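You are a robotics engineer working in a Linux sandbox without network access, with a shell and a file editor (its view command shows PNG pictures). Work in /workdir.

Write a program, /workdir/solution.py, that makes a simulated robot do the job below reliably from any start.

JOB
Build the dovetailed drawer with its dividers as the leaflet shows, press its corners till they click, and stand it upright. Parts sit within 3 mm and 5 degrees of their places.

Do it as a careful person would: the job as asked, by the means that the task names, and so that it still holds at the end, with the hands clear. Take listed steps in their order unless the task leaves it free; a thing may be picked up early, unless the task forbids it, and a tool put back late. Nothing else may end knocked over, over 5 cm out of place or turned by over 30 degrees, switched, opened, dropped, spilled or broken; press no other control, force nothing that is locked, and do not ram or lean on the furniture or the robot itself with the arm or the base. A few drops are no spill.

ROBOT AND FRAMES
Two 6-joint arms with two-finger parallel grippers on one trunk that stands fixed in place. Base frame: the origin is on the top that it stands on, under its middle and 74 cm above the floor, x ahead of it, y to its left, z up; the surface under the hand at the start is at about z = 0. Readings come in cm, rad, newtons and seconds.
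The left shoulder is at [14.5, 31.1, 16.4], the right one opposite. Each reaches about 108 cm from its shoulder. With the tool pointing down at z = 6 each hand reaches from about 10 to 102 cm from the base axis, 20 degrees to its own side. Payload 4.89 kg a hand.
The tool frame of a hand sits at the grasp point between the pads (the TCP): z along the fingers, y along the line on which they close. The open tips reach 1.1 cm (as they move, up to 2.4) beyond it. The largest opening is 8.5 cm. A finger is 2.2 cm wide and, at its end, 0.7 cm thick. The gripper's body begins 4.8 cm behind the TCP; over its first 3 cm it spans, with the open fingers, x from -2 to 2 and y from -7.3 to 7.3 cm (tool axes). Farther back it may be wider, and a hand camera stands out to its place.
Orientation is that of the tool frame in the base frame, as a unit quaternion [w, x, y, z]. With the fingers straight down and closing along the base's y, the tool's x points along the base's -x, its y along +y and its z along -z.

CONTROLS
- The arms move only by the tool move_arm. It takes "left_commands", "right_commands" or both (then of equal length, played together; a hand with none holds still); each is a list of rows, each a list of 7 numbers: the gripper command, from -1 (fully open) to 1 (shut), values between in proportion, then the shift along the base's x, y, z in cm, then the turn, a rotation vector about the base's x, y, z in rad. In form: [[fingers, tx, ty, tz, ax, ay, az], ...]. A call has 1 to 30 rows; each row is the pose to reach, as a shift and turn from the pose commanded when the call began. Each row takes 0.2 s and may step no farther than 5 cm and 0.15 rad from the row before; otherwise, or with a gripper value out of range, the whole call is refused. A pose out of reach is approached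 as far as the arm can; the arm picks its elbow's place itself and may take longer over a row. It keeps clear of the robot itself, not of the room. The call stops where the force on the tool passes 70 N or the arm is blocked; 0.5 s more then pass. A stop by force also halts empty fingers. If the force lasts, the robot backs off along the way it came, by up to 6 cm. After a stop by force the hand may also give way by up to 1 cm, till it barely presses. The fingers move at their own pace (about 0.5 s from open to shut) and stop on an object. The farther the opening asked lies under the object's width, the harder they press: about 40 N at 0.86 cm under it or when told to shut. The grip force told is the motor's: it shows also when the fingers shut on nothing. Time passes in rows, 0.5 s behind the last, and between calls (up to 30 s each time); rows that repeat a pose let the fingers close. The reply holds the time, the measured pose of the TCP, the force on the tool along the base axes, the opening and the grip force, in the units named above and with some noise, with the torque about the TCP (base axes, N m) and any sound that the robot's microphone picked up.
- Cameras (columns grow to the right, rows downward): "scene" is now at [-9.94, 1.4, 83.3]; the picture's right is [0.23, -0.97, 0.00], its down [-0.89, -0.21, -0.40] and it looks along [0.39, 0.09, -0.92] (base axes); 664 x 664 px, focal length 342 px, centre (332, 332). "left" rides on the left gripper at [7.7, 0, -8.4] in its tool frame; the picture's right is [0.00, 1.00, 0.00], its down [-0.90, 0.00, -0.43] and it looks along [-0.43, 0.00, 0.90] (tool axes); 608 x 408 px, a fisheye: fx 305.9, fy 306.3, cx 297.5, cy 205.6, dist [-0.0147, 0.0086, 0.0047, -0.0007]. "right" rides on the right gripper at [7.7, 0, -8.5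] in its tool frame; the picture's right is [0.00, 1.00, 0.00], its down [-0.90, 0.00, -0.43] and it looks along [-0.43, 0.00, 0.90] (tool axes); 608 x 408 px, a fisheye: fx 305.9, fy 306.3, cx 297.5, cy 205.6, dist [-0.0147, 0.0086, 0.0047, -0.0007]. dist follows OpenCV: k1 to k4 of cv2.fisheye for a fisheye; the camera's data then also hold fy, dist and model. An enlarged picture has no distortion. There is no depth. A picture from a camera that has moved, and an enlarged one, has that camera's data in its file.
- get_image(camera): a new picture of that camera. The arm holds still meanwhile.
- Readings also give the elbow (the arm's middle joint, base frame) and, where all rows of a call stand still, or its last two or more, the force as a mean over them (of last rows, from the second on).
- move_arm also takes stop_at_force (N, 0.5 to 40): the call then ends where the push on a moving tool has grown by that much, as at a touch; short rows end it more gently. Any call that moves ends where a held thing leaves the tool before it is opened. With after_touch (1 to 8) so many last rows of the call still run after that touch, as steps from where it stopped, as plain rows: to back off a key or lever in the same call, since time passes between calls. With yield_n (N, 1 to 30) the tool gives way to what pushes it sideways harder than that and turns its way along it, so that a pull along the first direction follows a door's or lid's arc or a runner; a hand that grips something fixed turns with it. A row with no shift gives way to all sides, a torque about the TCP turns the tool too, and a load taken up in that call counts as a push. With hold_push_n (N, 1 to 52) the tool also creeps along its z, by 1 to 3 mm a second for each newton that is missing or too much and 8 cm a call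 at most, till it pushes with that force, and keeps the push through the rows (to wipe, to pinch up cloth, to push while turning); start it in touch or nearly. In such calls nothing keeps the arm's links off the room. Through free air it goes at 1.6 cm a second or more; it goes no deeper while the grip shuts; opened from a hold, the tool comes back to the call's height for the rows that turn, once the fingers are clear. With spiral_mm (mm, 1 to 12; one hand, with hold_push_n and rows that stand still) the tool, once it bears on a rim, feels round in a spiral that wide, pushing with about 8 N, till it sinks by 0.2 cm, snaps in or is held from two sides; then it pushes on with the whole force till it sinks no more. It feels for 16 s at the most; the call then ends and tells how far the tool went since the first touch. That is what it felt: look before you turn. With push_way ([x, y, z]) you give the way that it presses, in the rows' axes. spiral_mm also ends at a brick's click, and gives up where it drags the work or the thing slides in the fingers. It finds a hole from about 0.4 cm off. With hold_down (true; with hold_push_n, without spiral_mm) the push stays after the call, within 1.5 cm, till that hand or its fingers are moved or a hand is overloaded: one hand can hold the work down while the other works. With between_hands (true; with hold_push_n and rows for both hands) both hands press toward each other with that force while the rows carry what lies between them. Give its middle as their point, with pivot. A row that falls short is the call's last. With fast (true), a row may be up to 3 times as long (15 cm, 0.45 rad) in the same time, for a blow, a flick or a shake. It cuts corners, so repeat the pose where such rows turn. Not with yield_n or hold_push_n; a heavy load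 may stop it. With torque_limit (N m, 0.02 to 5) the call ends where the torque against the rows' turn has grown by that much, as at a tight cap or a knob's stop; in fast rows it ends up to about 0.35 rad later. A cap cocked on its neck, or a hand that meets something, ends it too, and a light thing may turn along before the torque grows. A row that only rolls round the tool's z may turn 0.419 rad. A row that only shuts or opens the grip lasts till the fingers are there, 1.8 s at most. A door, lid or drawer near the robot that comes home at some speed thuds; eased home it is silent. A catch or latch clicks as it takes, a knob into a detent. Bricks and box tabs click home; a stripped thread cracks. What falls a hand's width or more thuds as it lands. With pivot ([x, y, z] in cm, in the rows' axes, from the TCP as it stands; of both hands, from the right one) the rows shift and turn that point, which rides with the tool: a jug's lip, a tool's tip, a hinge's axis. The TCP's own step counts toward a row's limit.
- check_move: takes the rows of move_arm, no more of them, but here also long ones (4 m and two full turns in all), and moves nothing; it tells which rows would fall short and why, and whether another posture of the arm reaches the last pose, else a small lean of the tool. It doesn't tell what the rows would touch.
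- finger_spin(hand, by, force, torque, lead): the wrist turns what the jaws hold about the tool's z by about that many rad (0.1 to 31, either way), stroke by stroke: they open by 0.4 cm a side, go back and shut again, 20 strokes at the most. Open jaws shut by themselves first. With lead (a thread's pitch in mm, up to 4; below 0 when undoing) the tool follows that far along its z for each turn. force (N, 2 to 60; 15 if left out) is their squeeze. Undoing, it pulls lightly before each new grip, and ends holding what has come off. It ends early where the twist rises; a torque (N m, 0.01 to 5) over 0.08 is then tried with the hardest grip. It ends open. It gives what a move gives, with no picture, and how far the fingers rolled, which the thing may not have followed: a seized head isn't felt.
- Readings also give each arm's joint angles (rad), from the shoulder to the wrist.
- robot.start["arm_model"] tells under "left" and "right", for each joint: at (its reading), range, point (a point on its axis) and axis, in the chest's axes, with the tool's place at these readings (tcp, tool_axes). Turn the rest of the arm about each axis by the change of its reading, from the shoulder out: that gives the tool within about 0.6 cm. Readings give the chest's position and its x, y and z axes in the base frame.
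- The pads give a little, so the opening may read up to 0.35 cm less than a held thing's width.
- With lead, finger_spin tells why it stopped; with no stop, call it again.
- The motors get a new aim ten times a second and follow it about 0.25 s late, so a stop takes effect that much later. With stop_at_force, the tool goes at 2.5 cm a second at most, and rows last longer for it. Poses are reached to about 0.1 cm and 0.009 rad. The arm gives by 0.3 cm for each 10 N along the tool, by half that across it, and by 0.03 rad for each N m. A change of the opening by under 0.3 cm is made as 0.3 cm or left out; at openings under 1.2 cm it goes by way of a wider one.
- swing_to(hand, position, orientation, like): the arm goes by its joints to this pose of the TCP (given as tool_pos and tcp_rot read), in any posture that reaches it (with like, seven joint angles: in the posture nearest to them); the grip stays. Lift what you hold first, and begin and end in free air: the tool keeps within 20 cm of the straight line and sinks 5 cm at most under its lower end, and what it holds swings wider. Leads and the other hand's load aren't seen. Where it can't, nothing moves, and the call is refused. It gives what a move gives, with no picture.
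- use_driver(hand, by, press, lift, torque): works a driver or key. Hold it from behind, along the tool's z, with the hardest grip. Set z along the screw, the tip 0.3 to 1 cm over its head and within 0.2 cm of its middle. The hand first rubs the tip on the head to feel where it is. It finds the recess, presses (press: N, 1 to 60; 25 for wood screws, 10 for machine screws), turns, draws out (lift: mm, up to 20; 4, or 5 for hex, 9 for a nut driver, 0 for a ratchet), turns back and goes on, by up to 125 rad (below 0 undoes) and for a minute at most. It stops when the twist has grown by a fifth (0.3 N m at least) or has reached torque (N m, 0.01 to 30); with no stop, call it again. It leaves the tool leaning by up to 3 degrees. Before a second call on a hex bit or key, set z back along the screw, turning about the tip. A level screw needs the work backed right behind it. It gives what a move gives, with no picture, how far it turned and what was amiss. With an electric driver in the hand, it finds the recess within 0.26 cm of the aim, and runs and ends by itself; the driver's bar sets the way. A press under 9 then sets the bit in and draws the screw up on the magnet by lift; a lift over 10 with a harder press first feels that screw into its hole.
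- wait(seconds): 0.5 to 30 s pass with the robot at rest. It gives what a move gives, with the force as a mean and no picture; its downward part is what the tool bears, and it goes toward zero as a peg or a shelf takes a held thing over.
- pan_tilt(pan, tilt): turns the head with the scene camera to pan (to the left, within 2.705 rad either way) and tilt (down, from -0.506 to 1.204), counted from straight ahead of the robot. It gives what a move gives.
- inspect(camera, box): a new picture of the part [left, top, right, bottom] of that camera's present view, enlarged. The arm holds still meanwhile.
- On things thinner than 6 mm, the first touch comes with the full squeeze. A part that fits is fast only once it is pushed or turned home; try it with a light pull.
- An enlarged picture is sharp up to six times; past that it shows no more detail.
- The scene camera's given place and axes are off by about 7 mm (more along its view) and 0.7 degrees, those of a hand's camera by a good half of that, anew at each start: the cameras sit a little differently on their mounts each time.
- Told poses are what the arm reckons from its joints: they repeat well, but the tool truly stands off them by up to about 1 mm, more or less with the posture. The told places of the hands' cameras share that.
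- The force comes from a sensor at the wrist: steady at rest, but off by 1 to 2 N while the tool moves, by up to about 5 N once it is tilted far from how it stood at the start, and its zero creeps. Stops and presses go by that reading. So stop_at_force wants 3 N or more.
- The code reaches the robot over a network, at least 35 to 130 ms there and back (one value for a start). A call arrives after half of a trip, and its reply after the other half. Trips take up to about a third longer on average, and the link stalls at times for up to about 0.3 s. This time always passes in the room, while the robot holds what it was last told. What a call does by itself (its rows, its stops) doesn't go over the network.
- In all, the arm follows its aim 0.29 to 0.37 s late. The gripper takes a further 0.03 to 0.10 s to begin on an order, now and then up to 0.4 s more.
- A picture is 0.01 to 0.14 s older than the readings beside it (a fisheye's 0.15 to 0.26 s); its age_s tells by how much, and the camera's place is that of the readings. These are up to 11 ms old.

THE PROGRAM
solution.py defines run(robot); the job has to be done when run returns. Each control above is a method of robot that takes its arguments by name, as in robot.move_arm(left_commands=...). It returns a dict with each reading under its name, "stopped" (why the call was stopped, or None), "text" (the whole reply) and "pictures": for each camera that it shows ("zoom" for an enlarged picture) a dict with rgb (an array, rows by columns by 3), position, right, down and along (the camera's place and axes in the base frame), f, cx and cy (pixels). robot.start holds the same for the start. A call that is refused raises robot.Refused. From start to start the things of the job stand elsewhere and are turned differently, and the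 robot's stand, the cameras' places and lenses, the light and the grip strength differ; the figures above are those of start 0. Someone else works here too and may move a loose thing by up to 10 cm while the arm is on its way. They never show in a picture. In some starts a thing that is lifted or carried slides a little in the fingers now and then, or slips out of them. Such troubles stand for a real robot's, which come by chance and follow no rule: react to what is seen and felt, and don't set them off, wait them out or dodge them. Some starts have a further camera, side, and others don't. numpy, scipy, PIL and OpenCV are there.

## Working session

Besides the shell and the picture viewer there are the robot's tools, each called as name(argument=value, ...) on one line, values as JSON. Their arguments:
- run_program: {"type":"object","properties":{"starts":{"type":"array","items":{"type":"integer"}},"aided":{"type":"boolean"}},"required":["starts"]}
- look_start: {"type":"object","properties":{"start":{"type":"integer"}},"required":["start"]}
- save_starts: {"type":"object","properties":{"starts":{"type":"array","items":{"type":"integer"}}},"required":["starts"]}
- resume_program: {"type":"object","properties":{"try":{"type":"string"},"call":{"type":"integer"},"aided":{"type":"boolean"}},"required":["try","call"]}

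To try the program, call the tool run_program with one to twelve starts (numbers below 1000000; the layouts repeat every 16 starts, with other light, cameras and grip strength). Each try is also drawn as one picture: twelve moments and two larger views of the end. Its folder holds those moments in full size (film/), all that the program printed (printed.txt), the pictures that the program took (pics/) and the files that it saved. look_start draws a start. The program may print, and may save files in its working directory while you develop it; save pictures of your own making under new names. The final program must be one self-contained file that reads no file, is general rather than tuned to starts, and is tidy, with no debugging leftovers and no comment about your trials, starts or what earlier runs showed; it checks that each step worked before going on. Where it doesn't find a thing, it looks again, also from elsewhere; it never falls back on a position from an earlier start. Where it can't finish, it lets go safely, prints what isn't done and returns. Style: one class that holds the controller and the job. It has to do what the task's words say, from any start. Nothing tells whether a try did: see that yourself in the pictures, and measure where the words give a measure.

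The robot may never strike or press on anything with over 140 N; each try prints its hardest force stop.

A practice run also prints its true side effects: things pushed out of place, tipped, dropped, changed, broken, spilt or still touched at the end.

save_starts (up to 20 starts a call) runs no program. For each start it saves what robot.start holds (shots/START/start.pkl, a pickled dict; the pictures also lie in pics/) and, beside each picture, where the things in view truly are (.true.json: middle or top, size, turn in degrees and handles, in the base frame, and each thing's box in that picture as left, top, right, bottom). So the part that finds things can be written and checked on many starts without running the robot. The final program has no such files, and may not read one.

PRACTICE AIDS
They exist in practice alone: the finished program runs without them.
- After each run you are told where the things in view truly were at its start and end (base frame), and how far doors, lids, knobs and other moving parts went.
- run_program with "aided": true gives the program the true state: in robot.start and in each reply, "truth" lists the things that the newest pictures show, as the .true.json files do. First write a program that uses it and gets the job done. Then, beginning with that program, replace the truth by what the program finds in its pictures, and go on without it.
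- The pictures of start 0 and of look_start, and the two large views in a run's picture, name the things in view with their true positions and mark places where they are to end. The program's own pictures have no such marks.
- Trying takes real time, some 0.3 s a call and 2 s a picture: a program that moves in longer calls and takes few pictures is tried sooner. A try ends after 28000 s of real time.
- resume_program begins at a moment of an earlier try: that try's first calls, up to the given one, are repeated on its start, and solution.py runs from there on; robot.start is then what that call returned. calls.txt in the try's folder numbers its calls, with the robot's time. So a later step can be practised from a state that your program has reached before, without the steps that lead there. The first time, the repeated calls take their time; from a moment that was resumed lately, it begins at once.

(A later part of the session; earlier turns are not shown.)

```bash
cd /workdir; cat src/x_debug.py; cat dev/fake.py; head -c 1500 runs/055_start113/calls.txt
```

```text
import resource as _res, time as _time, pickle as _pickle, traceback as _tb, sys as _sys
np.set_printoptions(precision=2, suppress=True, linewidth=200)
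_log = open('log.txt', 'w')
_S = Record(calls=0, pics=0, last=None, truth=[], depth=0, b=None)
def LOG(*a):
    print(f"[{_S.calls} t{_S.b.now['clock']:.0f} c{_time.process_time():.0f}]", *a, file=_log, flush=True)
class _Counter:
    def __init__(self, robot): self._r = robot
    def __getattr__(self, k):
        v = getattr(self._r, k)
        if k in ('start', 'Refused') or not callable(v): return v
        def call(**kw):
            _S.calls += 1
            r = v(**kw)
            if r.get('heard') or r.get('stopped'): LOG('   reply', r.get('heard'), '|', str(r.get('stopped'))[11:95])
            for line in str(r.get('text')).split('\n'):
                if 'leant' in line or 'struck' in line: LOG('   LEANT', line); print('LEANT', line)
            if r.get('truth'): _S.truth = r['truth']
            return r
        return call
def _overlay(view, bodies, scenery=()):
    im = np.clip(view.image * float(np.clip(110 / view.image.mean(), 1, 2.5)), 0, 255).astype(np.uint8)
    cols = [(0, 255, 255), (255, 0, 255), (255, 255, 0), (0, 255, 0), (80, 120, 255), (255, 80, 80)]
    for i, b in enumerate(bodies):
        e = visible_edges(view, b, list(bodies) + list(scenery))
        for p, n, r in zip(e.pixels, e.normals, e.reach):
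            t = np.array([-n[1], n[0]]) * r * 0.45
            cv2.line(im, tuple(((p - t) * 16).astype(int).tolist()), tuple(((p + t) * 16).astype(int).tolist()), cols[i % 6], 1, cv2.LINE_AA, 4)
    return im
def _save(tag, views, bodies, scenery=()):
    for k, v in enumerate(views):
        cv2.imwrite(f"d{_S.calls:04d}_{tag.replace(' ', '_')}_{k}.jpg", _overlay(v, bodies, scenery)[..., ::-1], [cv2.IMWRITE_JPEG_QUALITY, 88])
def _where(b):
    return f"{centre(b)} x{heading(b.pose[:3, 0]):.1f} y{heading(b.pose[:3, 1]):.1f} up{b.pose[2, :3]}"
_fit = fit
def fit(views, bodies, scenery=(), *a, **k):
    _S.last = views, bodies, scenery
    return _fit(views, bodies, scenery, *a, **k)
def _wrap(name, after=None, before=None):
    old = getattr(DrawerBuilder, name)
    def new(self, *a, **k):
        r = None
        if before: before(self, *a, **k)
        try:
            r = old(self, *a, **k)
            return r
        finally:
            if after:
                try: after(self, r, *a, **k)
                except Exception: LOG('dbg', _tb.format_exc()[-300:])
    new.__name__ = name
    setattr(DrawerBuilder, name, new)
def _a_spot(self, r, hand, part, *a, **k):
    LOG(f"spot {hand} {part.name} {_where(part)} share {part.share:.2f} seen {part.seen}")
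    _save('spot_' + part.name, *_S.last)
def _a_look(self, r, hand, part, watched, close):
    LOG(f"look {part.name} close {close} share {part.share:.2f}/{self.drawer.share:.2f} misfit {self.misfit(part).ravel()}")
    _save('look_' + part.name, *_S.last)
def _a_locate(self, r, part, views):
    LOG(f"locate {part.name} views {len(views)} {_where(part)} merit {part.merit:.2f} ok {r}")
    if views and (not r or len(views) == 1): _save('locate_' + part.name, views[-1:], self.group(part))
def _a_cal(self, r, hand):
    LOG(f"calibrate {hand} share {self.drawer.share:.2f} mount {difference(SAME, self.cameras[hand].pose) * [1, 1, 1, 57, 57, 57]} side {_where(self.drawer)}")
def _a_fetch(self, r, part, base):
    if r:
        t = self.tool(r); p = base @ part.seat @ inverse(part.grip)
        LOG(f"fetched {part.name} by {r} width {self.opening(r):.2f} along {t[:3, 2]} place {p[:3, 3]} along {p[:3, 2]}")
def _a_vantage(self, r, hand, *a, **k):
    LOG(f"vantage {hand} {r} {self.tool(hand)[:3, 3]} along {self.tool(hand)[:3, 2]}")
def _a_site(self, r):
    LOG('site', None if self.site is None else _where(Record(pose=self.site, shape=self.drawer.shape)), 'same' if self.site is self.drawer.pose else '')
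def _a_sink(self, r, hand, part):
    LOG('sunk', self.misfit(part).ravel(), 'force', self.force(hand))
def _a_press(self, r, hand, *a, **k):
    LOG('pressed', a, 'force', self.force(hand), 'clicks', self.clicks, 'z', f"{self.tool(hand)[2, 3]:.2f}", self.misfit(self.held[hand]).ravel() if self.held[hand] else '')
def _b_persist(self, step, *a):
    LOG('STEP', step.__name__, *a, 'rss', _res.getrusage(0).ru_maxrss // 1024)
    with open(f'state_{_S.calls:04d}.pkl', 'wb') as f:
        _pickle.dump(({k: v for k, v in vars(self).items() if k != 'robot'}, _S.done), f)
def _a_persist(self, r, step, *a):
    _S.done += 1
_wrap('spot', _a_spot); _wrap('look', _a_look); _wrap('locate', _a_locate); _wrap('calibrate', _a_cal)
_wrap('fetch', _a_fetch); _wrap('vantage', _a_vantage); _wrap('choose_site', _a_site); _wrap('sink', _a_sink); _wrap('press', _a_press)
_wrap('persist', _a_persist, _b_persist)
_tinit = Trouble.__init__
def _trouble(self, *a):
    LOG('TROUBLE', *a, '<', ' < '.join(f.name for f in _tb.extract_stack()[::-1][1:9] if f.name != 'new'))
    _tinit(self, *a)
Trouble.__init__ = _trouble
def _a_pick_out(self, r, part, views):
    t = _S.truth['things'] if isinstance(_S.truth, dict) else _S.truth
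    true = [(x['name'], x['centre'], x['yaw'], x['tilt']) for x in t or [] if part.name.split()[-1] in x['name'] and part.name.split()[-2:][0] in x['name']]
    LOG(f"pick_out {part.name} views {len(views)} {_where(part)} merit {part.merit:.2f} ok {not part.lost} TRUE {true}")
    _save('out_' + part.name, views, [part], self.things(part))
    with open(f'out_{_S.calls:04d}.pkl', 'wb') as f:
        for v in views: v.maps = {}
        _pickle.dump(({k: v for k, v in vars(self).items() if k != 'robot'}, part.name, [Record(**{**vars(v), 'image': np.float16(v.image), 'mask': np.uint8(v.mask)}) for v in views], true), f)
def _a_clasp(self, r, hand, part, hold):
    t = self.tool(hand)
    LOG(f"clasp {hand} {part.name} hold w{hold.width:.1f} o{hold.offset} lean {np.degrees(np.arccos(-hold.tool[:3, 2] @ hold.up)):.0f} at {t[:3, 3]} along {t[:3, 2]} opening {self.opening(hand):.2f} force {self.force(hand)}")
def _b_gauge(self, hand, part, *a):
    _S.pose = part.pose
def _a_gauge(self, r, hand, part, views, far, beside=()):
    d = difference(_S.pose, part.pose, part.shape.middle)
    if not beside or far > 2: LOG(f"gauge {part.name} share {part.share:.2f} seen {part.seen} slid {np.linalg.norm(d[:3]):.2f} cm {np.degrees(np.linalg.norm(d[3:])):.1f} deg")
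    if not beside: _save('gauge_' + part.name, views, [part])
_wrap('pick_out', _a_pick_out); _wrap('clasp', _a_clasp); _wrap('gauge', _a_gauge, _b_gauge)
def _a_examine(self, r, hand, part):
    LOG('examined', part.name); _save('examine_' + part.name, _S.last[0], [part])
def _a_drag(self, r, part):
    LOG('dragged', part.name, {h: self.aim[h][:3, 3] for h in HANDS})
_wrap('examine', _a_examine); _wrap('drag', _a_drag)
RESUME = None
def run(robot):
    _S.done = 0
    if RESUME:
        b = DrawerBuilder.__new__(DrawerBuilder)
        state, done = _pickle.load(open(RESUME, 'rb'))
        vars(b).update(state); b.robot = _Counter(robot); b.now = robot.start
        _S.calls = int(RESUME[-8:-4])
        names = dict(b.parts)
        skip, old = [done], DrawerBuilder.persist
        if done > 7: skip[0] -= sum(n not in b.parts for n in make_parts() if 'divider' in n)
        def persist(self, *a):
            if skip[0]:
                skip[0] -= 1
                return True
            return old(self, *a)
        DrawerBuilder.persist = persist
        _S.done = done
    else:
        b = DrawerBuilder(_Counter(robot))
    _S.b = b
    b.build()
    LOG('END')
from lab import *
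import time
class Fake:
    Refused=KeyError
def load(run,which=-1,call=None):
    fs=sorted(glob.glob(f'/workdir/runs/{run}/state_*.pkl'))
    import final,sys
    sys.modules['solution']=final
    f=fs[which] if call is None else f'/workdir/runs/{run}/state_{call:04d}.pkl'
    state,done=pickle.load(open(f,'rb'))
    b=DrawerBuilder.__new__(DrawerBuilder); vars(b).update(state); b.robot=Fake()
    fresh=make_parts()
    for n,p in b.parts.items():
        if not hasattr(p,'slack'): p.slack,p.bite,p.fallen=fresh[n].slack,fresh[n].bite,False
    b.setbacks=[]; b.walls=getattr(b,"walls",WALLS); b.mood=np.zeros((2,3,4))
    for n,p in b.parts.items():
        p.ruddy=fresh[n].ruddy; p.handle=getattr(p,'handle',fresh[n].shape if n!='left side' or len(b.members)<5 else fresh['right side'].shape)
    def play(hand,path,guard=None,push=None):
        if path:
            b.aim[hand]=path[-1]; q=Rotation.from_matrix(path[-1][:3,:3]).as_quat()
            b.now={**b.now,hand+'_tool_pos':path[-1][:3,3],hand+'_tcp_rot':np.roll(q,1)}
            b.now[hand+'_gripper_width']=max((1-b.jaw[hand])*4.25,0)
            for h,p in b.held.items():
                if p: p.pose=b.tool(h)@p.grip
            b.rows=getattr(b,'rows',0)+len(path)
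    b.play=play
    return b
1 1.6 s move_arm
2 3.6 s move_arm
3 7.5 s move_arm
4 12.6 s move_arm
5 12.7 s get_image
6 12.9 s inspect
7 15.0 s move_arm
8 15.1 s inspect
9 17.9 s move_arm
10 18.0 s inspect
11 21.8 s move_arm
12 21.8 s inspect
13 27.4 s move_arm
14 30.6 s move_arm
15 30.7 s inspect
16 33.3 s move_arm
17 33.4 s inspect
18 56.4 s move_arm
19 56.5 s inspect
20 61.1 s move_arm
21 61.2 s inspect
22 66.5 s move_arm
23 66.6 s inspect
24 72.4 s move_arm
25 78.8 s move_arm
26 78.9 s inspect
27 87.6 s move_arm
28 91.2 s move_arm
29 91.2 s inspect
30 96.6 s move_arm
31 96.7 s inspect
32 101.3 s move_arm
33 106.9 s move_arm
34 107.0 s inspect
35 112.8 s move_arm
36 112.9 s inspect
37 118.5 s move_arm
38 118.5 s inspect
39 125.1 s move_arm
40 125.2 s inspect
41 130.8 s move_arm
42 130.9 s inspect
43 136.7 s move_arm
44 136.8 s inspect
45 141.8 s move_arm
46 141.9 s inspect
47 145.9 s move_arm
48 147.2 s move_arm
49 149.4 s move_arm
50 150.7 s move_arm
51 150.8 s get_image
52 150.9 s inspect
53 153.1 s move_arm
54 153.1 s inspect
55 156.0 s move_arm
56 156.1 s inspect
57 159.7 s move_arm
58 159.7 s inspect
59 165.1 s move_arm
60 168.3 s move_arm
61 168.4 s inspect
62 171.0 s move_arm
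63 171.1 s inspect
64 191.9 s move_arm
65 192.0 s inspect
66 196.9 s move_arm
67 197.0 s inspect
68 202.6 s move_arm
69 202.6 s inspect
70 209.4 s move_arm
71 209.5 s inspect
72 215.9 s move_arm
73 216.0 s inspect
74 222.5 s move_arm
75 222.6 s inspect
76 227.1 s move_arm
77 227.2 s inspect
78 233.1 s move_arm
79 233.1 s in
```

```bash
cd /workdir; grep -n -E "STEP|reply|pressed|sunk|TROUBLE|look right|fetched|gauge right" runs/055_start113/log.txt | cut -c1-230 | sed -n 1,100p
```

```text
1:[0 t0 c1] STEP survey rss 90
40:[46 t142 c61] TROUBLE the holder is nowhere to be seen < find < survey < attempt < persist < build < run < <module>
59:[69 t203 c91] STEP calibrate right rss 291
61:[79 t233 c92] STEP calibrate left rss 291
63:[91 t270 c93] STEP lay_down rss 291
68:[100 t289 c94] fetched left side by left width 5.59 along [ 0.  0. -1.] place [32.01 10.    2.31] along [-0.  0. -1.]
69:[103 t297 c94]    reply None | row 15 (left hand): the force on the tool changed by as much as was asked; the comma
71:[107 t306 c95] STEP fit_walls rss 291
75:[116 t323 c95] fetched back by left width 5.59 along [-0.71  0.   -0.71] place [39.99  8.47 10.33] along [ 0.7  -0.13 -0.7 ]
80:[136 t367 c100]    reply None | row 13 (left hand): the force on the tool changed by as much as was asked; the comma
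81:[136 t370 c100] sunk [ 0.08  0.01  0.17  0.06 -0.    0.17] force [ 2.5 -0.9  0. ]
82:[140 t375 c100]    reply snap | 
83:[140 t376 c100] pressed (8, 1) force [ 2.15 -0.78 13.78] clicks 1 z 10.43 [ 0.15 -0.02  0.07  0.08 -0.01  0.07]
87:[154 t409 c101] fetched front by left width 5.59 along [-0.7  0.1 -0.7] place [20.69 12.01 13.27] along [ 0.69 -0.13 -0.71]
94:[171 t448 c108]    reply None | row 12 (left hand): the force on the tool changed by as much as was asked; the comma
95:[171 t451 c108] sunk [ 0.01 -0.06  0.14 -0.01 -0.06  0.14] force [ 2.7 -1.6  0. ]
96:[174 t454 c108]    reply snap | 
97:[174 t456 c108] pressed (8, 2) force [ 3.28 -0.57 11.63] clicks 2 z 13.71 [ 0.1  -0.06  0.03  0.05 -0.05  0.03]
98:[177 t462 c108] STEP fit_in bottom rss 291
102:[187 t487 c108] fetched bottom by right width 0.41 along [-0.01  0.   -1.  ] place [31.82  8.29 17.93] along [ 0.  0. -1.]
107:[206 t536 c114]    reply None | row 23 (right hand): the force on the tool changed by as much as was asked; the comm
108:[206 t541 c114] sunk [ 0.03  0.03 -0.14  0.03  0.06 -0.13] force [ 0.4 -0.4 -0.1]
109:[208 t544 c114] pressed (8, 2) force [-0.91 -0.92  9.1 ] clicks 2 z 17.90 [ 0.01  0.05 -0.16  0.01  0.07 -0.11]
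112:[214 t553 c115] STEP fit_in right side rss 291
116:[225 t580 c116] fetched right side by left width 5.59 along [-0.25  0.06 -0.97] place [31.71 10.07 20.54] along [ 0.25 -0.04 -0.97]
117:[226 t580 c116]    reply thud | row 15 (left hand): the held thing left the tool; the commanded pose is now the meas
118:[226 t583 c116] TROUBLE the right side slipped out of the fingers < feel < play < travel < fit_in < attempt < persist < build
126:[243 t623 c122] fetched right side by left width 5.59 along [ 0. -0. -1.] place [31.84 10.05 20.3 ] along [ 0.  0. -1.]
128:[248 t637 c124] gauge right side share 0.75 seen 219 slid 0.10 cm 0.4 deg
129:[248 t637 c124] look right side close False share 0.75/0.41 misfit [-0.07 -0.01  6.46 -0.08 -0.02  6.5 ]
130:[253 t642 c126] look right side close True share 0.93/0.50 misfit [0.05 0.13 1.33 0.03 0.04 1.35]
131:[256 t648 c126]    reply None | row 12 (left hand): the force on the tool changed by as much as was asked; the comma
132:[256 t651 c126] sunk [0.   0.03 0.14 0.   0.02 0.26] force [0.3 0.5 0.9]
133:[258 t654 c126] pressed (8, 2) force [-1.57  1.72 10.29] clicks 2 z 20.45 [0.01 0.02 0.11 0.01 0.01 0.23]
134:[261 t656 c127] gauge right side share 0.83 seen 216 slid 0.05 cm 0.4 deg
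135:[261 t656 c127] look right side close False share 0.83/0.55 misfit [-0.02 -0.05  0.24 -0.02 -0.09  0.26]
136:[264 t663 c127] STEP press_corners rss 291
138:[272 t678 c128]    reply None | row 8 (left hand): the force on the tool changed by as much as was asked; the comman
139:[276 t685 c128]    reply snap | 
140:[276 t687 c128] pressed (25, 3, 0.4) force [-1.65  1.41 36.07] clicks 3 z 21.56 
141:[277 t687 c128]    reply pop | 
143:[284 t700 c128]    reply None | row 8 (left hand): the force on the tool changed by as much as was asked; the comman
144:[288 t708 c128] pressed (25, 3, 0.4) force [-1.8   2.85 30.29] clicks 3 z 21.59 
145:[289 t712 c128] STEP stand_upright rss 291
147:[305 t755 c129]    reply None | row 4 (right hand): the force on the tool changed by as much as was asked; the comma
150:[311 t768 c132] STEP fit_in first long divider rss 291
154:[319 t788 c133] fetched first long divider by right width 0.59 along [-0.24 -0.08 -0.97] place [30.78  0.97  6.35] along [-0.25  0.05 -0.97]
159:[339 t830 c139]    reply None | row 25 (right hand): the force on the tool changed by as much as was asked; the comm
160:[339 t836 c139] sunk [ 0.   -0.09 -0.07  0.01 -0.02 -0.06] force [ 0.5  0.1 -1.1]
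161:[342 t840 c139] pressed (8, 3) force [ 0.54 -1.22  9.6 ] clicks 3 z 6.21 [ 0.03 -0.06 -0.1   0.04  0.   -0.05]
164:[348 t850 c141] STEP fit_in second long divider rss 291
168:[356 t869 c142] fetched second long divider by right width 0.59 along [-0.24 -0.07 -0.97] place [29.54 -4.75  6.48] along [ 0.26 -0.05 -0.96]
173:[372 t906 c148]    reply None | row 25 (right hand): the force on the tool changed by as much as was asked; the comm
174:[372 t912 c148] sunk [ 0.03  0.03 -0.09  0.03  0.01 -0.13] force [ 1.3 -1.7  0.1]
175:[375 t917 c148] pressed (8, 3) force [ 0.08 -3.98 10.39] clicks 3 z 6.28 [ 0.02  0.05 -0.16  0.02  0.02 -0.15]
178:[381 t927 c151] STEP fit_in first short divider rss 291
182:[390 t955 c151] fetched first short divider by right width 0.59 along [-0.25 -0.08 -0.97] place [26.87 -1.69  6.48] along [ 0.04  0.26 -0.97]
189:[413 t1003 c162]    reply None | row 10 (right hand): the force on the tool changed by as much as was asked; the comm
204:[428 t1023 c162]    reply None | row 14 (right hand): the force on the tool changed by as much as was asked; the comm
205:[430 t1030 c162]    reply None | row 13 (right hand): the force on the tool changed by as much as was asked; the comm
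206:[430 t1033 c162] sunk [-0.27  0.03 -0.08 -0.27  0.03 -0.08] force [ 1.5 -0.5 -0.1]
207:[432 t1036 c162] pressed (8, 3) force [ 2.36 -1.15  9.58] clicks 3 z 6.46 [-0.28  0.05 -0.08 -0.24  0.04 -0.1 ]
210:[435 t1038 c164] TROUBLE the first short divider does not sit in its place < fit_in < attempt < persist < build < run < <module> < _run_code
211:[439 t1056 c164] fetched first short divider by right width 0.59 along [ 0.06  0.25 -0.97] place [27.04 -1.5   6.83] along [-0.05 -0.24 -0.97]
217:[459 t1109 c177]    reply None | row 23 (right hand): the force on the tool changed by as much as was asked; the comm
228:[470 t1126 c178]    reply None | row 3 (right hand): the force on the tool changed by as much as was asked; the comma
229:[472 t1134 c178] sunk [-0.07  0.03 -0.21 -0.03  0.02 -0.18] force [ 0.  -1.  -0.2]
230:[474 t1137 c178] pressed (8, 3) force [-1.3  -3.06 10.32] clicks 3 z 6.47 [-0.04  0.11 -0.23  0.    0.11 -0.16]
233:[480 t1148 c181] STEP fit_in second short divider rss 309
237:[489 t1171 c182] fetched second short divider by right width 0.59 along [-0.25 -0.08 -0.97] place [33.24 -2.67  6.38] along [ 0.04  0.25 -0.97]
243:[507 t1219 c195]    reply None | row 11 (right hand): the force on the tool changed by as much as was asked; the comm
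246:[510 t1223 c195]    reply None | row 15 (right hand): the force on the tool changed by as much as was asked; the comm
247:[512 t1230 c195]    reply None | row 13 (right hand): the force on the tool changed by as much as was asked; the comm
248:[512 t1233 c195] sunk [ 0.06  0.02 -0.11  0.04  0.03 -0.15] force [ 1.6 -0.4 -0.2]
249:[515 t1238 c195] pressed (8, 3) force [ 0.13 -1.05 10.02] clicks 3 z 6.27 [ 0.05  0.01 -0.18  0.02  0.01 -0.2 ]
252:[521 t1250 c200] STEP check_drawer rss 309
255:[526 t1263 c208] STEP let_go rss 368
```

```bash
cd /workdir; grep -n -E "STEP|reply|pressed|sunk|TROUBLE" runs/055_start106/log.txt | cut -c1-200 | sed -n 1,60p; ls start0/pics; cat start0/pics/000_scene.json
```

```text
1:[0 t0 c1] STEP survey rss 89
14:[18 t34 c23] STEP calibrate right rss 266
16:[29 t84 c24] STEP calibrate left rss 266
18:[43 t127 c25] STEP lay_down rss 267
24:[54 t151 c28]    reply None | row 14 (left hand): the force on the tool changed by as much as was asked; the comma
26:[58 t160 c28] STEP fit_walls rss 267
35:[86 t221 c32]    reply None | row 13 (left hand): the force on the tool changed by as much as was asked; the comma
36:[86 t224 c32] sunk [ 0.01  0.06  0.18 -0.    0.05  0.18] force [ 1.8 -0.4  2.7]
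37:[90 t230 c32]    reply snap | 
38:[90 t231 c32] pressed (8, 1) force [ 0.61  0.87 16.03] clicks 1 z 10.12 [ 0.12  0.06 -0.04  0.04  0.02 -0.04]
49:[121 t304 c40]    reply None | row 13 (left hand): the force on the tool changed by as much as was asked; the comma
50:[121 t307 c40] sunk [0.05 0.05 0.15 0.05 0.01 0.15] force [ 1.4 -0.4  2.8]
51:[124 t310 c40]    reply snap | 
52:[124 t312 c40] pressed (8, 2) force [ 0.53  2.57 14.97] clicks 2 z 11.69 [ 0.07  0.04 -0.03  0.02 -0.   -0.03]
53:[127 t318 c40] STEP fit_in bottom rss 267
62:[159 t403 c46]    reply None | row 23 (left hand): the force on the tool changed by as much as was asked; the comma
63:[159 t409 c46] sunk [ 0.04  0.01 -0.14  0.03  0.03 -0.11] force [0.4 0.3 0.2]
64:[162 t414 c46] pressed (8, 2) force [ 0.67  0.53 12.33] clicks 2 z 17.89 [ 0.11  0.01 -0.17  0.1   0.02 -0.07]
67:[168 t423 c48] STEP fit_in right side rss 269
76:[200 t500 c53]    reply None | row 12 (left hand): the force on the tool changed by as much as was asked; the comma
77:[200 t503 c53] sunk [ 0.02 -0.06  0.16 -0.01 -0.02  0.2 ] force [0.3 0.3 0.1]
78:[202 t506 c53] pressed (8, 2) force [-1.83  0.85  9.83] clicks 2 z 20.36 [ 0.04 -0.06  0.13  0.01 -0.02  0.17]
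81:[208 t516 c54] STEP press_corners rss 269
83:[217 t533 c54]    reply None | row 9 (left hand): the force on the tool changed by as much as was asked; the comman
84:[220 t538 c54]    reply snap | 
85:[220 t540 c54] pressed (25, 3, 0.4) force [-5.47  1.47 30.53] clicks 3 z 21.52 
87:[228 t554 c55]    reply None | row 7 (left hand): the force on the tool changed by as much as was asked; the comman
88:[231 t561 c55] pressed (25, 3, 0.4) force [-1.46  1.43 25.34] clicks 3 z 21.56 
89:[232 t565 c55] STEP stand_upright rss 269
93:[252 t608 c59] STEP fit_in first long divider rss 269
102:[272 t650 c65]    reply None | row 26 (left hand): the force on the tool changed by as much as was asked; the comma
103:[272 t656 c65] sunk [-0.01 -0.03 -0.03 -0.03 -0.   -0.06] force [ 0.  -0.1  0.6]
104:[274 t659 c65] pressed (8, 3) force [-2.4   0.85 11.22] clicks 3 z 6.06 [ 0.02 -0.05 -0.03  0.   -0.02 -0.06]
107:[280 t668 c67] STEP fit_in second long divider rss 269
116:[300 t710 c74]    reply None | row 25 (left hand): the force on the tool changed by as much as was asked; the comma
117:[300 t718 c74] sunk [ 0.02 -0.04 -0.05  0.02 -0.04 -0.05] force [0.  0.  0.4]
118:[302 t722 c74] pressed (8, 3) force [ 0.04  2.61 10.14] clicks 3 z 6.06 [ 0.03 -0.05 -0.06  0.03 -0.05 -0.06]
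121:[308 t732 c76] STEP fit_in first short divider rss 270
132:[336 t805 c86]    reply None | row 12 (right hand): the force on the tool changed by as much as was asked; the comm
133:[336 t808 c86] sunk [ 0.03  0.04 -0.06  0.01  0.03 -0.07] force [0.5 0.8 3.6]
134:[338 t811 c86] pressed (8, 3) force [-0.83 -0.66 12.24] clicks 3 z 6.08 [ 0.04  0.05 -0.08  0.05  0.06 -0.09]
137:[344 t822 c89] STEP fit_in second short divider rss 299
148:[369 t888 c100]    reply None | row 12 (right hand): the force on the tool changed by as much as was asked; the comm
149:[369 t892 c100] sunk [ 0.06  0.04 -0.09 -0.    0.01 -0.05] force [1.5 1.1 1.9]
150:[371 t895 c100] pressed (8, 3) force [ 0.18 -0.97 10.43] clicks 3 z 5.99 [ 0.07  0.05 -0.1   0.04  0.04 -0.06]
153:[377 t906 c103] STEP check_drawer rss 344
156:[381 t919 c109] STEP let_go rss 370
000_left.json
000_left.png
000_right.json
000_right.png
000_scene.json
000_scene.png
{"position": [-9.94, 1.4, 83.3], "right": [0.225, -0.9744, 0.0], "down": [-0.893, -0.2062, -0.4], "along": [0.3897, 0.09, -0.9165], "f": 342.4, "cx": 332.0, "cy": 332.0, "age_s": 0.033}
```

```bash
cd /workdir; grep -l "pop" runs/*/log.txt | wc -l; ls runs/*/log.txt | wc -l; grep -H "reply.*pop" runs/*/log.txt | cut -c1-150; echo; cat runs/*/log.txt | grep -o "reply [a-zA-Z ,\[\]']* |" | sort | uniq -c; cat runs/*/log.txt | grep "reply" | sed 's/.*reply //; s/|.*//' | sort | uniq -c
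```

```text
5
78
runs/042_start47/log.txt:[253 t638 c76]    reply pop | row 8 (left hand): the force on the tool changed by as much as w
runs/047_start82/log.txt:[225 t528 c60]    reply pop | row 8 (left hand): the force on the tool changed by as much as was asked; the comman
runs/047_start86/log.txt:[220 t508 c59]    reply pop | row 7 (left hand): the force on the tool changed by as much as was asked; the comman
runs/052_start95/log.txt:[220 t538 c71]    reply pop | row 8 (left hand): the force on the tool changed by as much as was asked; the comman
runs/055_start113/log.txt:[277 t687 c128]    reply pop | 

   1001 None 
      5 pop 
    183 snap 
     36 thud 
      2 thud, thud 
```

```bash
cd /workdir; ls; ls shots | head -30; ls dev | head -100; ls runs/055_start113/film runs/055_start113/pics | head -30
```

```text
build.py
dev
pics
runs
shots
solution.py
src
start0
0
1
10
11
12
13
14
15
2
3
4
5
6
7
8
9
__pycache__
arm.py
base.py
bottom_views.pkl
ctl.py
d1.py
d1.txt
d2.py
d2.txt
d3.py
d4.py
d5.py
d6.py
dbg.py
dry.py
dry2.py
e1.py
e2.py
e30.py
e31.py
e32.py
e33.py
e34.py
ed.py
exp_walls.py
fake.py
final.py
found.pkl
geo.py
job.py
kin.py
lab.py
lg.sh
lib0.py
lines.py
mem.py
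models.py
mont.py
outs.py
reach2.pkl
redo.py
shares.pkl
solution_054.py
src_v1
src_v2
src_v3
src_v4
st_a.pkl
st_b.pkl
st_c.pkl
st_d.pkl
st_e.pkl
st_f.pkl
st_g.pkl
st_h.pkl
st_i.pkl
st_j.pkl
st_k.pkl
state0.pkl
state1.pkl
t1.py
t10.py
t11.py
t12.py
t13.py
t14.py
t15.py
t16.py
t17.py
t2.py
t20.py
t21.py
t22.py
t23.py
t24.py
t25.py
t26.py
t27.py
t28.py
t29.py
t3.py
t30.py
t4.py
t5.py
t6.py
t7.py
t8.py
t9.py
tint.py
truth.py
truths.py
runs/055_start113/film:
00_0s.png
01_33s.png
02_97s.png
03_137s.png
04_203s.png
05_295s.png
06_416s.png
07_580s.png
08_799s.png
09_939s.png
10_1099s.png
11_1278s.png

runs/055_start113/pics:
000_left.json
000_left.png
000_right.json
000_right.png
000_scene.json
000_scene.png
007_scene.json
007_scene.png
008_zoom.json
008_zoom.png
010_zoom.json
010_zoom.png
013_zoom.json
013_zoom.png
015_zoom.json
```

```bash
cd /workdir; for r in 042_start47 047_start82 047_start86 052_start95; do echo == $r; awk '/STEP fit_in right side/,/STEP stand_upright/' runs/$r/log.txt | grep -E "STEP|reply|pressed|sunk|TROUBLE|look right|spot|fetched" | cut -c1-190; grep -c "does not go in" runs/$r/log.txt; done
```

```text
== 042_start47
[202 t532 c68] STEP fit_in right side rss 274
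[207 t548 c68] spot left right side [34.07 45.49  0.51] x-65.0 y25.0 up[0. 0. 1.] share 1.00 seen 129
[209 t551 c69] spot left right side [34.07 45.49  0.52] x-65.0 y25.0 up[ 0.01 -0.    1.  ] share 0.93 seen 129
[212 t559 c69] fetched right side by left width 5.61 along [ 0. -0. -1.] place [30.19  5.83 20.27] along [-0. -0. -1.]
[217 t571 c71] look right side close False share 0.84/0.52 misfit [-0.02  0.02  6.51 -0.02 -0.01  6.32]
[225 t584 c73] look right side close True share 0.94/0.58 misfit [0.02 0.02 1.38 0.02 0.02 1.36]
[226 t584 c73]    reply None | row 12 (left hand): the force on the tool changed by as much as 
[226 t589 c73] sunk [ 0.03 -0.    0.16  0.03  0.04  0.19] force [-0.7  0.4  0. ]
[228 t593 c73] pressed (8,) force [-1.99  1.04  9.16] clicks 2 z 20.37 [ 0.04 -0.    0.12  0.04  0.    0.14]
[231 t594 c75] look right side close False share 0.89/0.63 misfit [ 0.01 -0.01  0.24  0.01  0.01  0.24]
[234 t601 c75] STEP press_corners rss 274
[237 t608 c75] spot left drawer [30.24  5.66  9.69] x3.2 y93.2 up[ 0.01 -0.    1.  ] share 0.90 seen 107
[240 t613 c75]    reply None | row 9 (left hand): the force on the tool changed by as much as w
[243 t619 c75]    reply snap | 
[243 t620 c75] pressed (55, 3, 0.4) force [-2.12  0.86 28.86] clicks 3 z 21.51 
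[250 t634 c76] spot left drawer [30.25  5.7   9.73] x3.0 y93.0 up[0. 0. 1.] share 0.82 seen 307
[253 t638 c76]    reply pop | row 8 (left hand): the force on the tool changed by as much as w
[253 t640 c76] pressed (55, 3, 0.4) force [-0.3  0.9  0.5] clicks 3 z 21.56 
[254 t640 c76]    reply snap | 
[259 t652 c76] STEP stand_upright rss 274
1
== 047_start82
[169 t413 c52] STEP fit_in right side rss 277
[174 t430 c53] spot left right side [28.69 60.63  0.5 ] x156.2 y-113.8 up[-0.  0.  1.] share 0.93 seen 123
[176 t432 c53] spot left right side [28.69 60.63  0.51] x156.1 y-113.9 up[0. 0. 1.] share 0.92 seen 113
[179 t440 c53] fetched right side by left width 5.62 along [-0. -0. -1.] place [30.09 15.76 20.37] along [-0. -0. -1.]
[185 t456 c56] look right side close False share 0.84/0.54 misfit [-0.05 -0.16  6.51 -0.06 -0.08  6.49]
[194 t471 c58] look right side close True share 0.94/0.53 misfit [-0.    0.03  1.37  0.    0.01  1.36]
[195 t471 c58]    reply None | row 10 (left hand): the force on the tool changed by as much as was asked; the comma
[197 t479 c58]    reply None | row 5 (left hand): the force on the tool changed by as much as was asked; the comman
[197 t480 c58] sunk [ 0.01  0.12  0.32  0.03 -0.01  0.11] force [-1.7  0.1  0.1]
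[199 t483 c58] pressed (8, 2) force [-1.96  1.    8.13] clicks 2 z 20.48 [0.02 0.14 0.22 0.04 0.   0.13]
[202 t485 c59] look right side close False share 0.89/0.68 misfit [ 0.02 -0.02  0.22  0.01  0.03  0.33]
[205 t492 c59] STEP press_corners rss 277
[209 t501 c60] spot left drawer [30.08 15.7   9.73] x9.4 y99.4 up[ 0.   -0.01  1.  ] share 0.88 seen 108
[213 t507 c60]    reply None | row 9 (left hand): the force on the tool changed by as much as was asked; the comman
[216 t512 c60]    reply snap | 
[217 t515 c60] pressed (25, 3, 0.4) force [-3.66 -0.2  30.26] clicks 3 z 21.57 
[221 t523 c60] spot left drawer [30.05 15.73  9.74] x9.2 y99.2 up[-0. -0.  1.] share 0.80 seen 258
[225 t528 c60]    reply pop | row 8 (left hand): the force on the tool changed by as much as was asked; the comman
[227 t532 c60]    reply snap | 
[228 t535 c60] pressed (25, 3, 0.4) force [-5.85  0.63 26.15] clicks 4 z 21.57 
[229 t539 c60] STEP stand_upright rss 277
0
== 047_start86
[165 t400 c52] STEP fit_in right side rss 270
[170 t413 c52] spot left right side [45.75 49.61  0.51] x-28.5 y61.5 up[ 0. -0.  1.] share 1.00 seen 125
[172 t416 c52] spot left right side [45.75 49.61  0.51] x-28.5 y61.5 up[0. 0. 1.] share 0.93 seen 129
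[175 t423 c53] fetched right side by left width 5.59 along [ 0.01 -0.   -1.  ] place [33.98  9.9  20.22] along [ 0.01 -0.   -1.  ]
[181 t439 c55] look right side close False share 0.83/0.46 misfit [-0.13 -0.05  6.4  -0.14  0.03  6.46]
[190 t454 c57] look right side close True share 0.92/0.58 misfit [-0.11  0.03  1.35 -0.11  0.03  1.46]
[193 t460 c57]    reply None | row 12 (left hand): the force on the tool changed by as much as was asked; the comma
[193 t463 c57] sunk [ 0.03  0.07  0.21  0.04 -0.01  0.16] force [-0.6  0.2  0.8]
[195 t466 c57] pressed (8, 2) force [-2.36  1.4   9.93] clicks 2 z 20.35 [ 0.04  0.06  0.16  0.05 -0.02  0.15]
[198 t468 c58] look right side close False share 0.86/0.62 misfit [ 0.02 -0.02  0.27  0.02 -0.    0.22]
[201 t475 c59] STEP press_corners rss 270
[205 t483 c59] spot left drawer [34.24  9.78  9.71] x9.3 y99.3 up[ 0.01 -0.    1.  ] share 0.84 seen 109
[209 t489 c59]    reply None | row 9 (left hand): the force on the tool changed by as much as was asked; the comman
[212 t494 c59]    reply snap | 
[212 t496 c59] pressed (25, 3, 0.4) force [-4.57  0.27 29.3 ] clicks 3 z 21.59 
[216 t503 c59] spot left drawer [34.17  9.8   9.74] x9.1 y99.1 up[-0.  0.  1.] share 0.83 seen 282
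[220 t508 c59]    reply pop | row 7 (left hand): the force on the tool changed by as much as was asked; the comman
[222 t512 c59]    reply snap | 
[224 t516 c59] pressed (25, 3, 0.4) force [-1.5   2.14 30.06] clicks 4 z 21.59 
[225 t520 c59] STEP stand_upright rss 270
0
== 052_start95
[167 t429 c61] STEP fit_in right side rss 275
[172 t444 c62] spot left right side [34.2  45.59  0.51] x-64.8 y25.2 up[0. 0. 1.] share 0.99 seen 125
[174 t447 c62] spot left right side [34.18 45.63  0.49] x-64.8 y25.2 up[ 0. -0.  1.] share 0.94 seen 129
[178 t456 c62] fetched right side by left width 5.60 along [-0.   -0.01 -1.  ] place [29.85  8.98 20.21] along [ 0. -0. -1.]
[183 t470 c65] look right side close False share 0.78/0.50 misfit [-0.11 -0.21  6.41 -0.11  0.09  6.43]
[191 t483 c68] look right side close True share 0.89/0.54 misfit [-0.    0.1   1.41 -0.    0.01  1.36]
[193 t488 c68]    reply None | row 13 (left hand): the force on the tool changed by as much as was asked; the comma
[193 t491 c68] sunk [0.02 0.05 0.22 0.02 0.   0.17] force [-0.1  0.   1.8]
[195 t494 c68] pressed (8, 2) force [-1.76  0.68 10.53] clicks 2 z 20.38 [0.04 0.01 0.17 0.04 0.   0.12]
[198 t496 c70] look right side close False share 0.87/0.60 misfit [ 0.02 -0.1   0.28  0.02  0.01  0.2 ]
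[201 t504 c70] STEP press_corners rss 275
[205 t512 c71] spot left drawer [30.06  8.87  9.68] x-0.2 y89.8 up[ 0.01 -0.01  1.  ] share 0.80 seen 111
[209 t518 c71]    reply None | row 8 (left hand): the force on the tool changed by as much as was asked; the comman
[212 t524 c71]    reply snap | 
[212 t525 c71] pressed (25, 3, 0.4) force [-4.88  0.53 29.69] clicks 3 z 21.60 
[216 t533 c71] spot left drawer [29.96  8.89  9.72] x-0.1 y89.9 up[-0.  0.  1.] share 0.81 seen 312
[220 t538 c71]    reply pop | row 8 (left hand): the force on the tool changed by as much as was asked; the comman
[222 t542 c71]    reply snap | 
[224 t546 c71] pressed (25, 3, 0.4) force [-0.61  1.69 28.4 ] clicks 4 z 21.61 
[225 t550 c71] STEP stand_upright rss 277
0
```

```bash
cd /workdir; for f in runs/04[2-9]*/log.txt runs/05*/log.txt; do echo -n "$f: "; awk '/STEP press_corners/,/STEP stand_upright/' $f | grep -E "reply (snap|pop)|pressed" | sed -E 's/.*reply (snap|pop).*/\1/; s/.*force \[ *[-0-9.]+ +[-0-9.]+ +([-0-9.]+) *\] clicks ([0-9]) z ([0-9.]+).*/F\1,c\2,z\3/' | tr '\n' ' '; echo; done
```

```text
runs/042_start34/log.txt: F1.1,c3,z21.61 F1.4,c3,z21.62 
runs/042_start37/log.txt: snap F27.48,c3,z21.55 F1.1,c3,z21.62 
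runs/042_start39/log.txt: snap F28.47,c3,z21.58 F0.3,c3,z21.64 
runs/042_start40/log.txt: 
runs/042_start43/log.txt: snap F28.85,c3,z21.57 F0.7,c3,z21.61 
runs/042_start44/log.txt: 
runs/042_start45/log.txt: 
runs/042_start46/log.txt: snap F48.68,c3,z21.54 F0.4,c3,z21.57 F0.2,c3,z21.59 
runs/042_start47/log.txt: snap F28.86,c3,z21.51 pop F0.5,c3,z21.56 snap 
runs/042_start50/log.txt: 
runs/042_start55/log.txt: 
runs/043_start64/log.txt: snap F29.9,c3,z21.59 F26.45,c3,z21.57 
runs/043_start65/log.txt: snap F29.82,c3,z21.58 F26.24,c3,z21.60 
runs/043_start66/log.txt: F29.83,c3,z21.57 F26.36,c3,z21.61 
runs/043_start67/log.txt: snap F31.26,c3,z21.58 F28.59,c3,z21.59 
runs/043_start68/log.txt: snap F28.87,c3,z21.57 F28.49,c3,z21.59 F26.16,c3,z21.57 F26.9,c3,z21.56 F28.5,c3,z21.56 F26.42,c3,z21.57 F26.57,c3,z21.57 F26.7,c3,z21.58 
runs/043_start70/log.txt: snap F26.92,c3,z21.58 F27.4,c3,z21.60 
runs/043_start72/log.txt: 
runs/043_start73/log.txt: F27.23,c3,z21.57 F26.4,c3,z21.55 
runs/043_start75/log.txt: 
runs/043_start76/log.txt: F28.02,c3,z21.57 F26.86,c3,z21.59 
runs/043_start78/log.txt: snap F29.85,c3,z21.58 F25.49,c3,z21.56 
runs/044_start72/log.txt: 
runs/045_start72/log.txt: 
runs/046_start72/log.txt: 
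runs/047_start80/log.txt: F26.56,c3,z21.55 F26.26,c3,z21.56 
runs/047_start81/log.txt: snap F28.85,c3,z21.61 F28.25,c3,z21.59 
runs/047_start82/log.txt: snap F30.26,c3,z21.57 pop snap F26.15,c4,z21.57 
runs/047_start83/log.txt: snap F29.66,c3,z21.55 F29.61,c3,z21.56 
runs/047_start84/log.txt: F30.06,c3,z21.64 F28.47,c3,z21.60 
runs/047_start85/log.txt: 
runs/047_start86/log.txt: snap F29.3,c3,z21.59 pop snap F30.06,c4,z21.59 
runs/047_start87/log.txt: F26.64,c3,z21.53 F25.85,c3,z21.54 
runs/047_start88/log.txt: F28.63,c3,z21.52 F26.38,c3,z21.53 
runs/047_start89/log.txt: snap F30.66,c3,z21.63 F26.78,c3,z21.63 
runs/047_start90/log.txt: snap F30.7,c3,z21.56 F26.69,c3,z21.60 
runs/047_start91/log.txt: F30.09,c3,z21.54 F26.58,c3,z21.56 
runs/048_start81/log.txt: 
runs/049_start81/log.txt: 
runs/050_start81/log.txt: 
runs/051_start37/log.txt: 
runs/051_start55/log.txt: 
runs/051_start64/log.txt: 
runs/051_start66/log.txt: 
runs/051_start67/log.txt: 
runs/051_start68/log.txt: 
runs/051_start70/log.txt: 
runs/051_start72/log.txt: 
runs/051_start73/log.txt: 
runs/051_start75/log.txt: 
runs/051_start76/log.txt: 
runs/051_start78/log.txt: 
runs/052_start100/log.txt: snap F30.18,c3,z21.60 F26.9,c3,z21.61 
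runs/052_start101/log.txt: F26.67,c3,z21.57 F28.65,c3,z21.60 
runs/052_start102/log.txt: snap F29.93,c3,z21.60 F27.66,c3,z21.59 
runs/052_start103/log.txt: F27.1,c3,z21.59 F28.66,c3,z21.60 
runs/052_start92/log.txt: snap F34.73,c3,z21.60 F29.38,c3,z21.61 
runs/052_start93/log.txt: snap F36.74,c3,z21.56 F30.5,c3,z21.58 
runs/052_start94/log.txt: snap F53.47,c3,z21.56 F25.78,c3,z21.58 
runs/052_start95/log.txt: snap F29.69,c3,z21.60 pop snap F28.4,c4,z21.61 
runs/052_start96/log.txt: snap F29.55,c3,z21.59 F25.85,c3,z21.60 
runs/052_start97/log.txt: snap F28.05,c3,z21.59 F28.2,c3,z21.60 
runs/052_start98/log.txt: F27.3,c3,z21.56 F26.61,c3,z21.56 
runs/052_start99/log.txt: snap F30.67,c3,z21.58 F30.09,c3,z21.57 
runs/053_start100/log.txt: 
runs/055_start106/log.txt: snap F30.53,c3,z21.52 F25.34,c3,z21.56 
runs/055_start113/log.txt: snap F36.07,c3,z21.56 pop F30.29,c3,z21.59 
```

```bash
cd /workdir; cat build.py; cat dev/ed.py; cat src/x_probe.py; ls runs/055_start113/state_* runs/052_start95/state_* runs/047_start8[26]/state_*
```

```text
import sys,glob
text=''.join(open(f).read().rstrip('\n')+'\n\n' for f in sorted(glob.glob('/workdir/src/[a-h]_*.py'))).rstrip('\n')+'\n'
text=text.replace('\n\n# ------','\n\n\n# ------').replace('\n\n\n\n# ------','\n\n\n# ------')
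open('/workdir/dev/final.py','w').write(text)
for extra in sys.argv[1:]:
    if extra.endswith('.pkl'): text=text.replace('RESUME = None',f'RESUME = "/workdir/{extra}"')
    else: text+='\n\n'+open(f'/workdir/src/{extra}.py').read()
open('/workdir/solution.py','w').write(text)
def sub(f,a,b,n=1):
    f='/workdir/src/'+f
    s=open(f).read(); assert s.count(a)>=1,(f,a); open(f,'w').write(s.replace(a,b) if n==0 else s.replace(a,b,n))
def swap(f,start,end,new):
    f='/workdir/src/'+f
    s=open(f).read(); i=s.index(start); j=s.index(end,i+1) if end else len(s); open(f,'w').write(s[:i]+new+s[j:])
def run(robot):
    b = DrawerBuilder.__new__(DrawerBuilder)
    state, done = _pickle.load(open(RESUME, 'rb'))
    vars(b).update(state); b.robot = _Counter(robot); b.now = robot.start; _S.b = b
    b.mood, b.setbacks = np.zeros((2, 3, 4)), []
    b.park('left'); b.park('right')
    top = apply(b.drawer.pose, (INSIDE + 0.5, HEIGHT / 2, WIDTH)); print(top)
    hand = 'right'; arm = b.arms[hand]
    def measured(hand): return np.array(b.now[hand + '_joint angles'])[[0, 1, 3, 4, 5, 6]]
    def mark(j, what):
        tool, c = posture(arm, j)
        return {'c5': c[5], 'c6': c[6], 'mid2': (c[5] + c[6]) / 2, 'w3': c[6] + 6 * tool[:3, 2], 'fore': c[4] + unit(c[3] - c[4]) * 10}[what]
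    def place(what, p, h):
        tool = tool_pose((40, 0, 20), 55, p)
        for _ in range(30):
            j = joints_for(arm, tool); tool = pose(top + h * Z - mark(j, what)) @ tool
            j = joints_for(arm, tool); tool = tool_pose(tool[:3, 3], np.degrees(j[0]), p)
        return tool
    for what, p in (('c5', 40), ('w3', 88), ('mid2', 0.1), ('c6', -30)):
        try:
            j = joints_for(arm, place(what, p, 9))
            if what == 'mid2':
                pass
            def goal(h):
                t = place(what, p, h)
                if what in ('mid2', 'c6'):
                    j = joints_for(arm, t); j[4] += 0.7; t = posture(arm, j)[0]
                return t
            b.play(hand, swing(arm, measured(hand), joints_for(arm, goal(26))))
            b.move(hand, goal(8.5), 2)
            out = []
            for h in np.arange(8, 3, -0.3):
                try: b.move(hand, goal(h), 0.3)
                except Trouble as t: print('  ', t)
                z = mark(measured(hand), what)[2] - top[2]
                out.append(f"{h:.1f}:{z - h:.2f}")
                if z - h > 0.3 or b.now['stopped'] or 'leant' in b.now['text'] or abs(b.force(hand)).max() > 10: break
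            print(what, p, out[-5:], b.force(hand))
            b.move(hand, goal(26), 2)
        except Trouble as t: print(what, p, t)
runs/047_start82/state_0000.pkl
runs/047_start82/state_0018.pkl
runs/047_start82/state_0028.pkl
runs/047_start82/state_0040.pkl
runs/047_start82/state_0054.pkl
runs/047_start82/state_0118.pkl
runs/047_start82/state_0169.pkl
runs/047_start82/state_0205.pkl
runs/047_start82/state_0229.pkl
runs/047_start82/state_0248.pkl
runs/047_start82/state_0291.pkl
runs/047_start82/state_0324.pkl
runs/047_start82/state_0356.pkl
runs/047_start82/state_0389.pkl
runs/047_start82/state_0393.pkl
runs/047_start86/state_0000.pkl
runs/047_start86/state_0020.pkl
runs/047_start86/state_0032.pkl
runs/047_start86/state_0046.pkl
runs/047_start86/state_0062.pkl
runs/047_start86/state_0123.pkl
runs/047_start86/state_0165.pkl
runs/047_start86/state_0201.pkl
runs/047_start86/state_0225.pkl
runs/047_start86/state_0245.pkl
runs/047_start86/state_0283.pkl
runs/047_start86/state_0316.pkl
runs/047_start86/state_0348.pkl
runs/047_start86/state_0382.pkl
runs/047_start86/state_0386.pkl
runs/052_start95/state_0000.pkl
runs/052_start95/state_0017.pkl
runs/052_start95/state_0027.pkl
runs/052_start95/state_0039.pkl
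runs/052_start95/state_0054.pkl
runs/052_start95/state_0125.pkl
runs/052_start95/state_0167.pkl
runs/052_start95/state_0201.pkl
runs/052_start95/state_0225.pkl
runs/052_start95/state_0246.pkl
runs/052_start95/state_0282.pkl
runs/052_start95/state_0316.pkl
runs/052_start95/state_0351.pkl
runs/052_start95/state_0381.pkl
runs/052_start95/state_0386.pkl
runs/055_start113/state_0000.pkl
runs/055_start113/state_0069.pkl
runs/055_start113/state_0079.pkl
runs/055_start113/state_0091.pkl
runs/055_start113/state_0107.pkl
runs/055_start113/state_0177.pkl
runs/055_start113/state_0214.pkl
runs/055_start113/state_0264.pkl
runs/055_start113/state_0289.pkl
runs/055_start113/state_0311.pkl
runs/055_start113/state_0348.pkl
runs/055_start113/state_0381.pkl
runs/055_start113/state_0480.pkl
runs/055_start113/state_0521.pkl
runs/055_start113/state_0526.pkl
```

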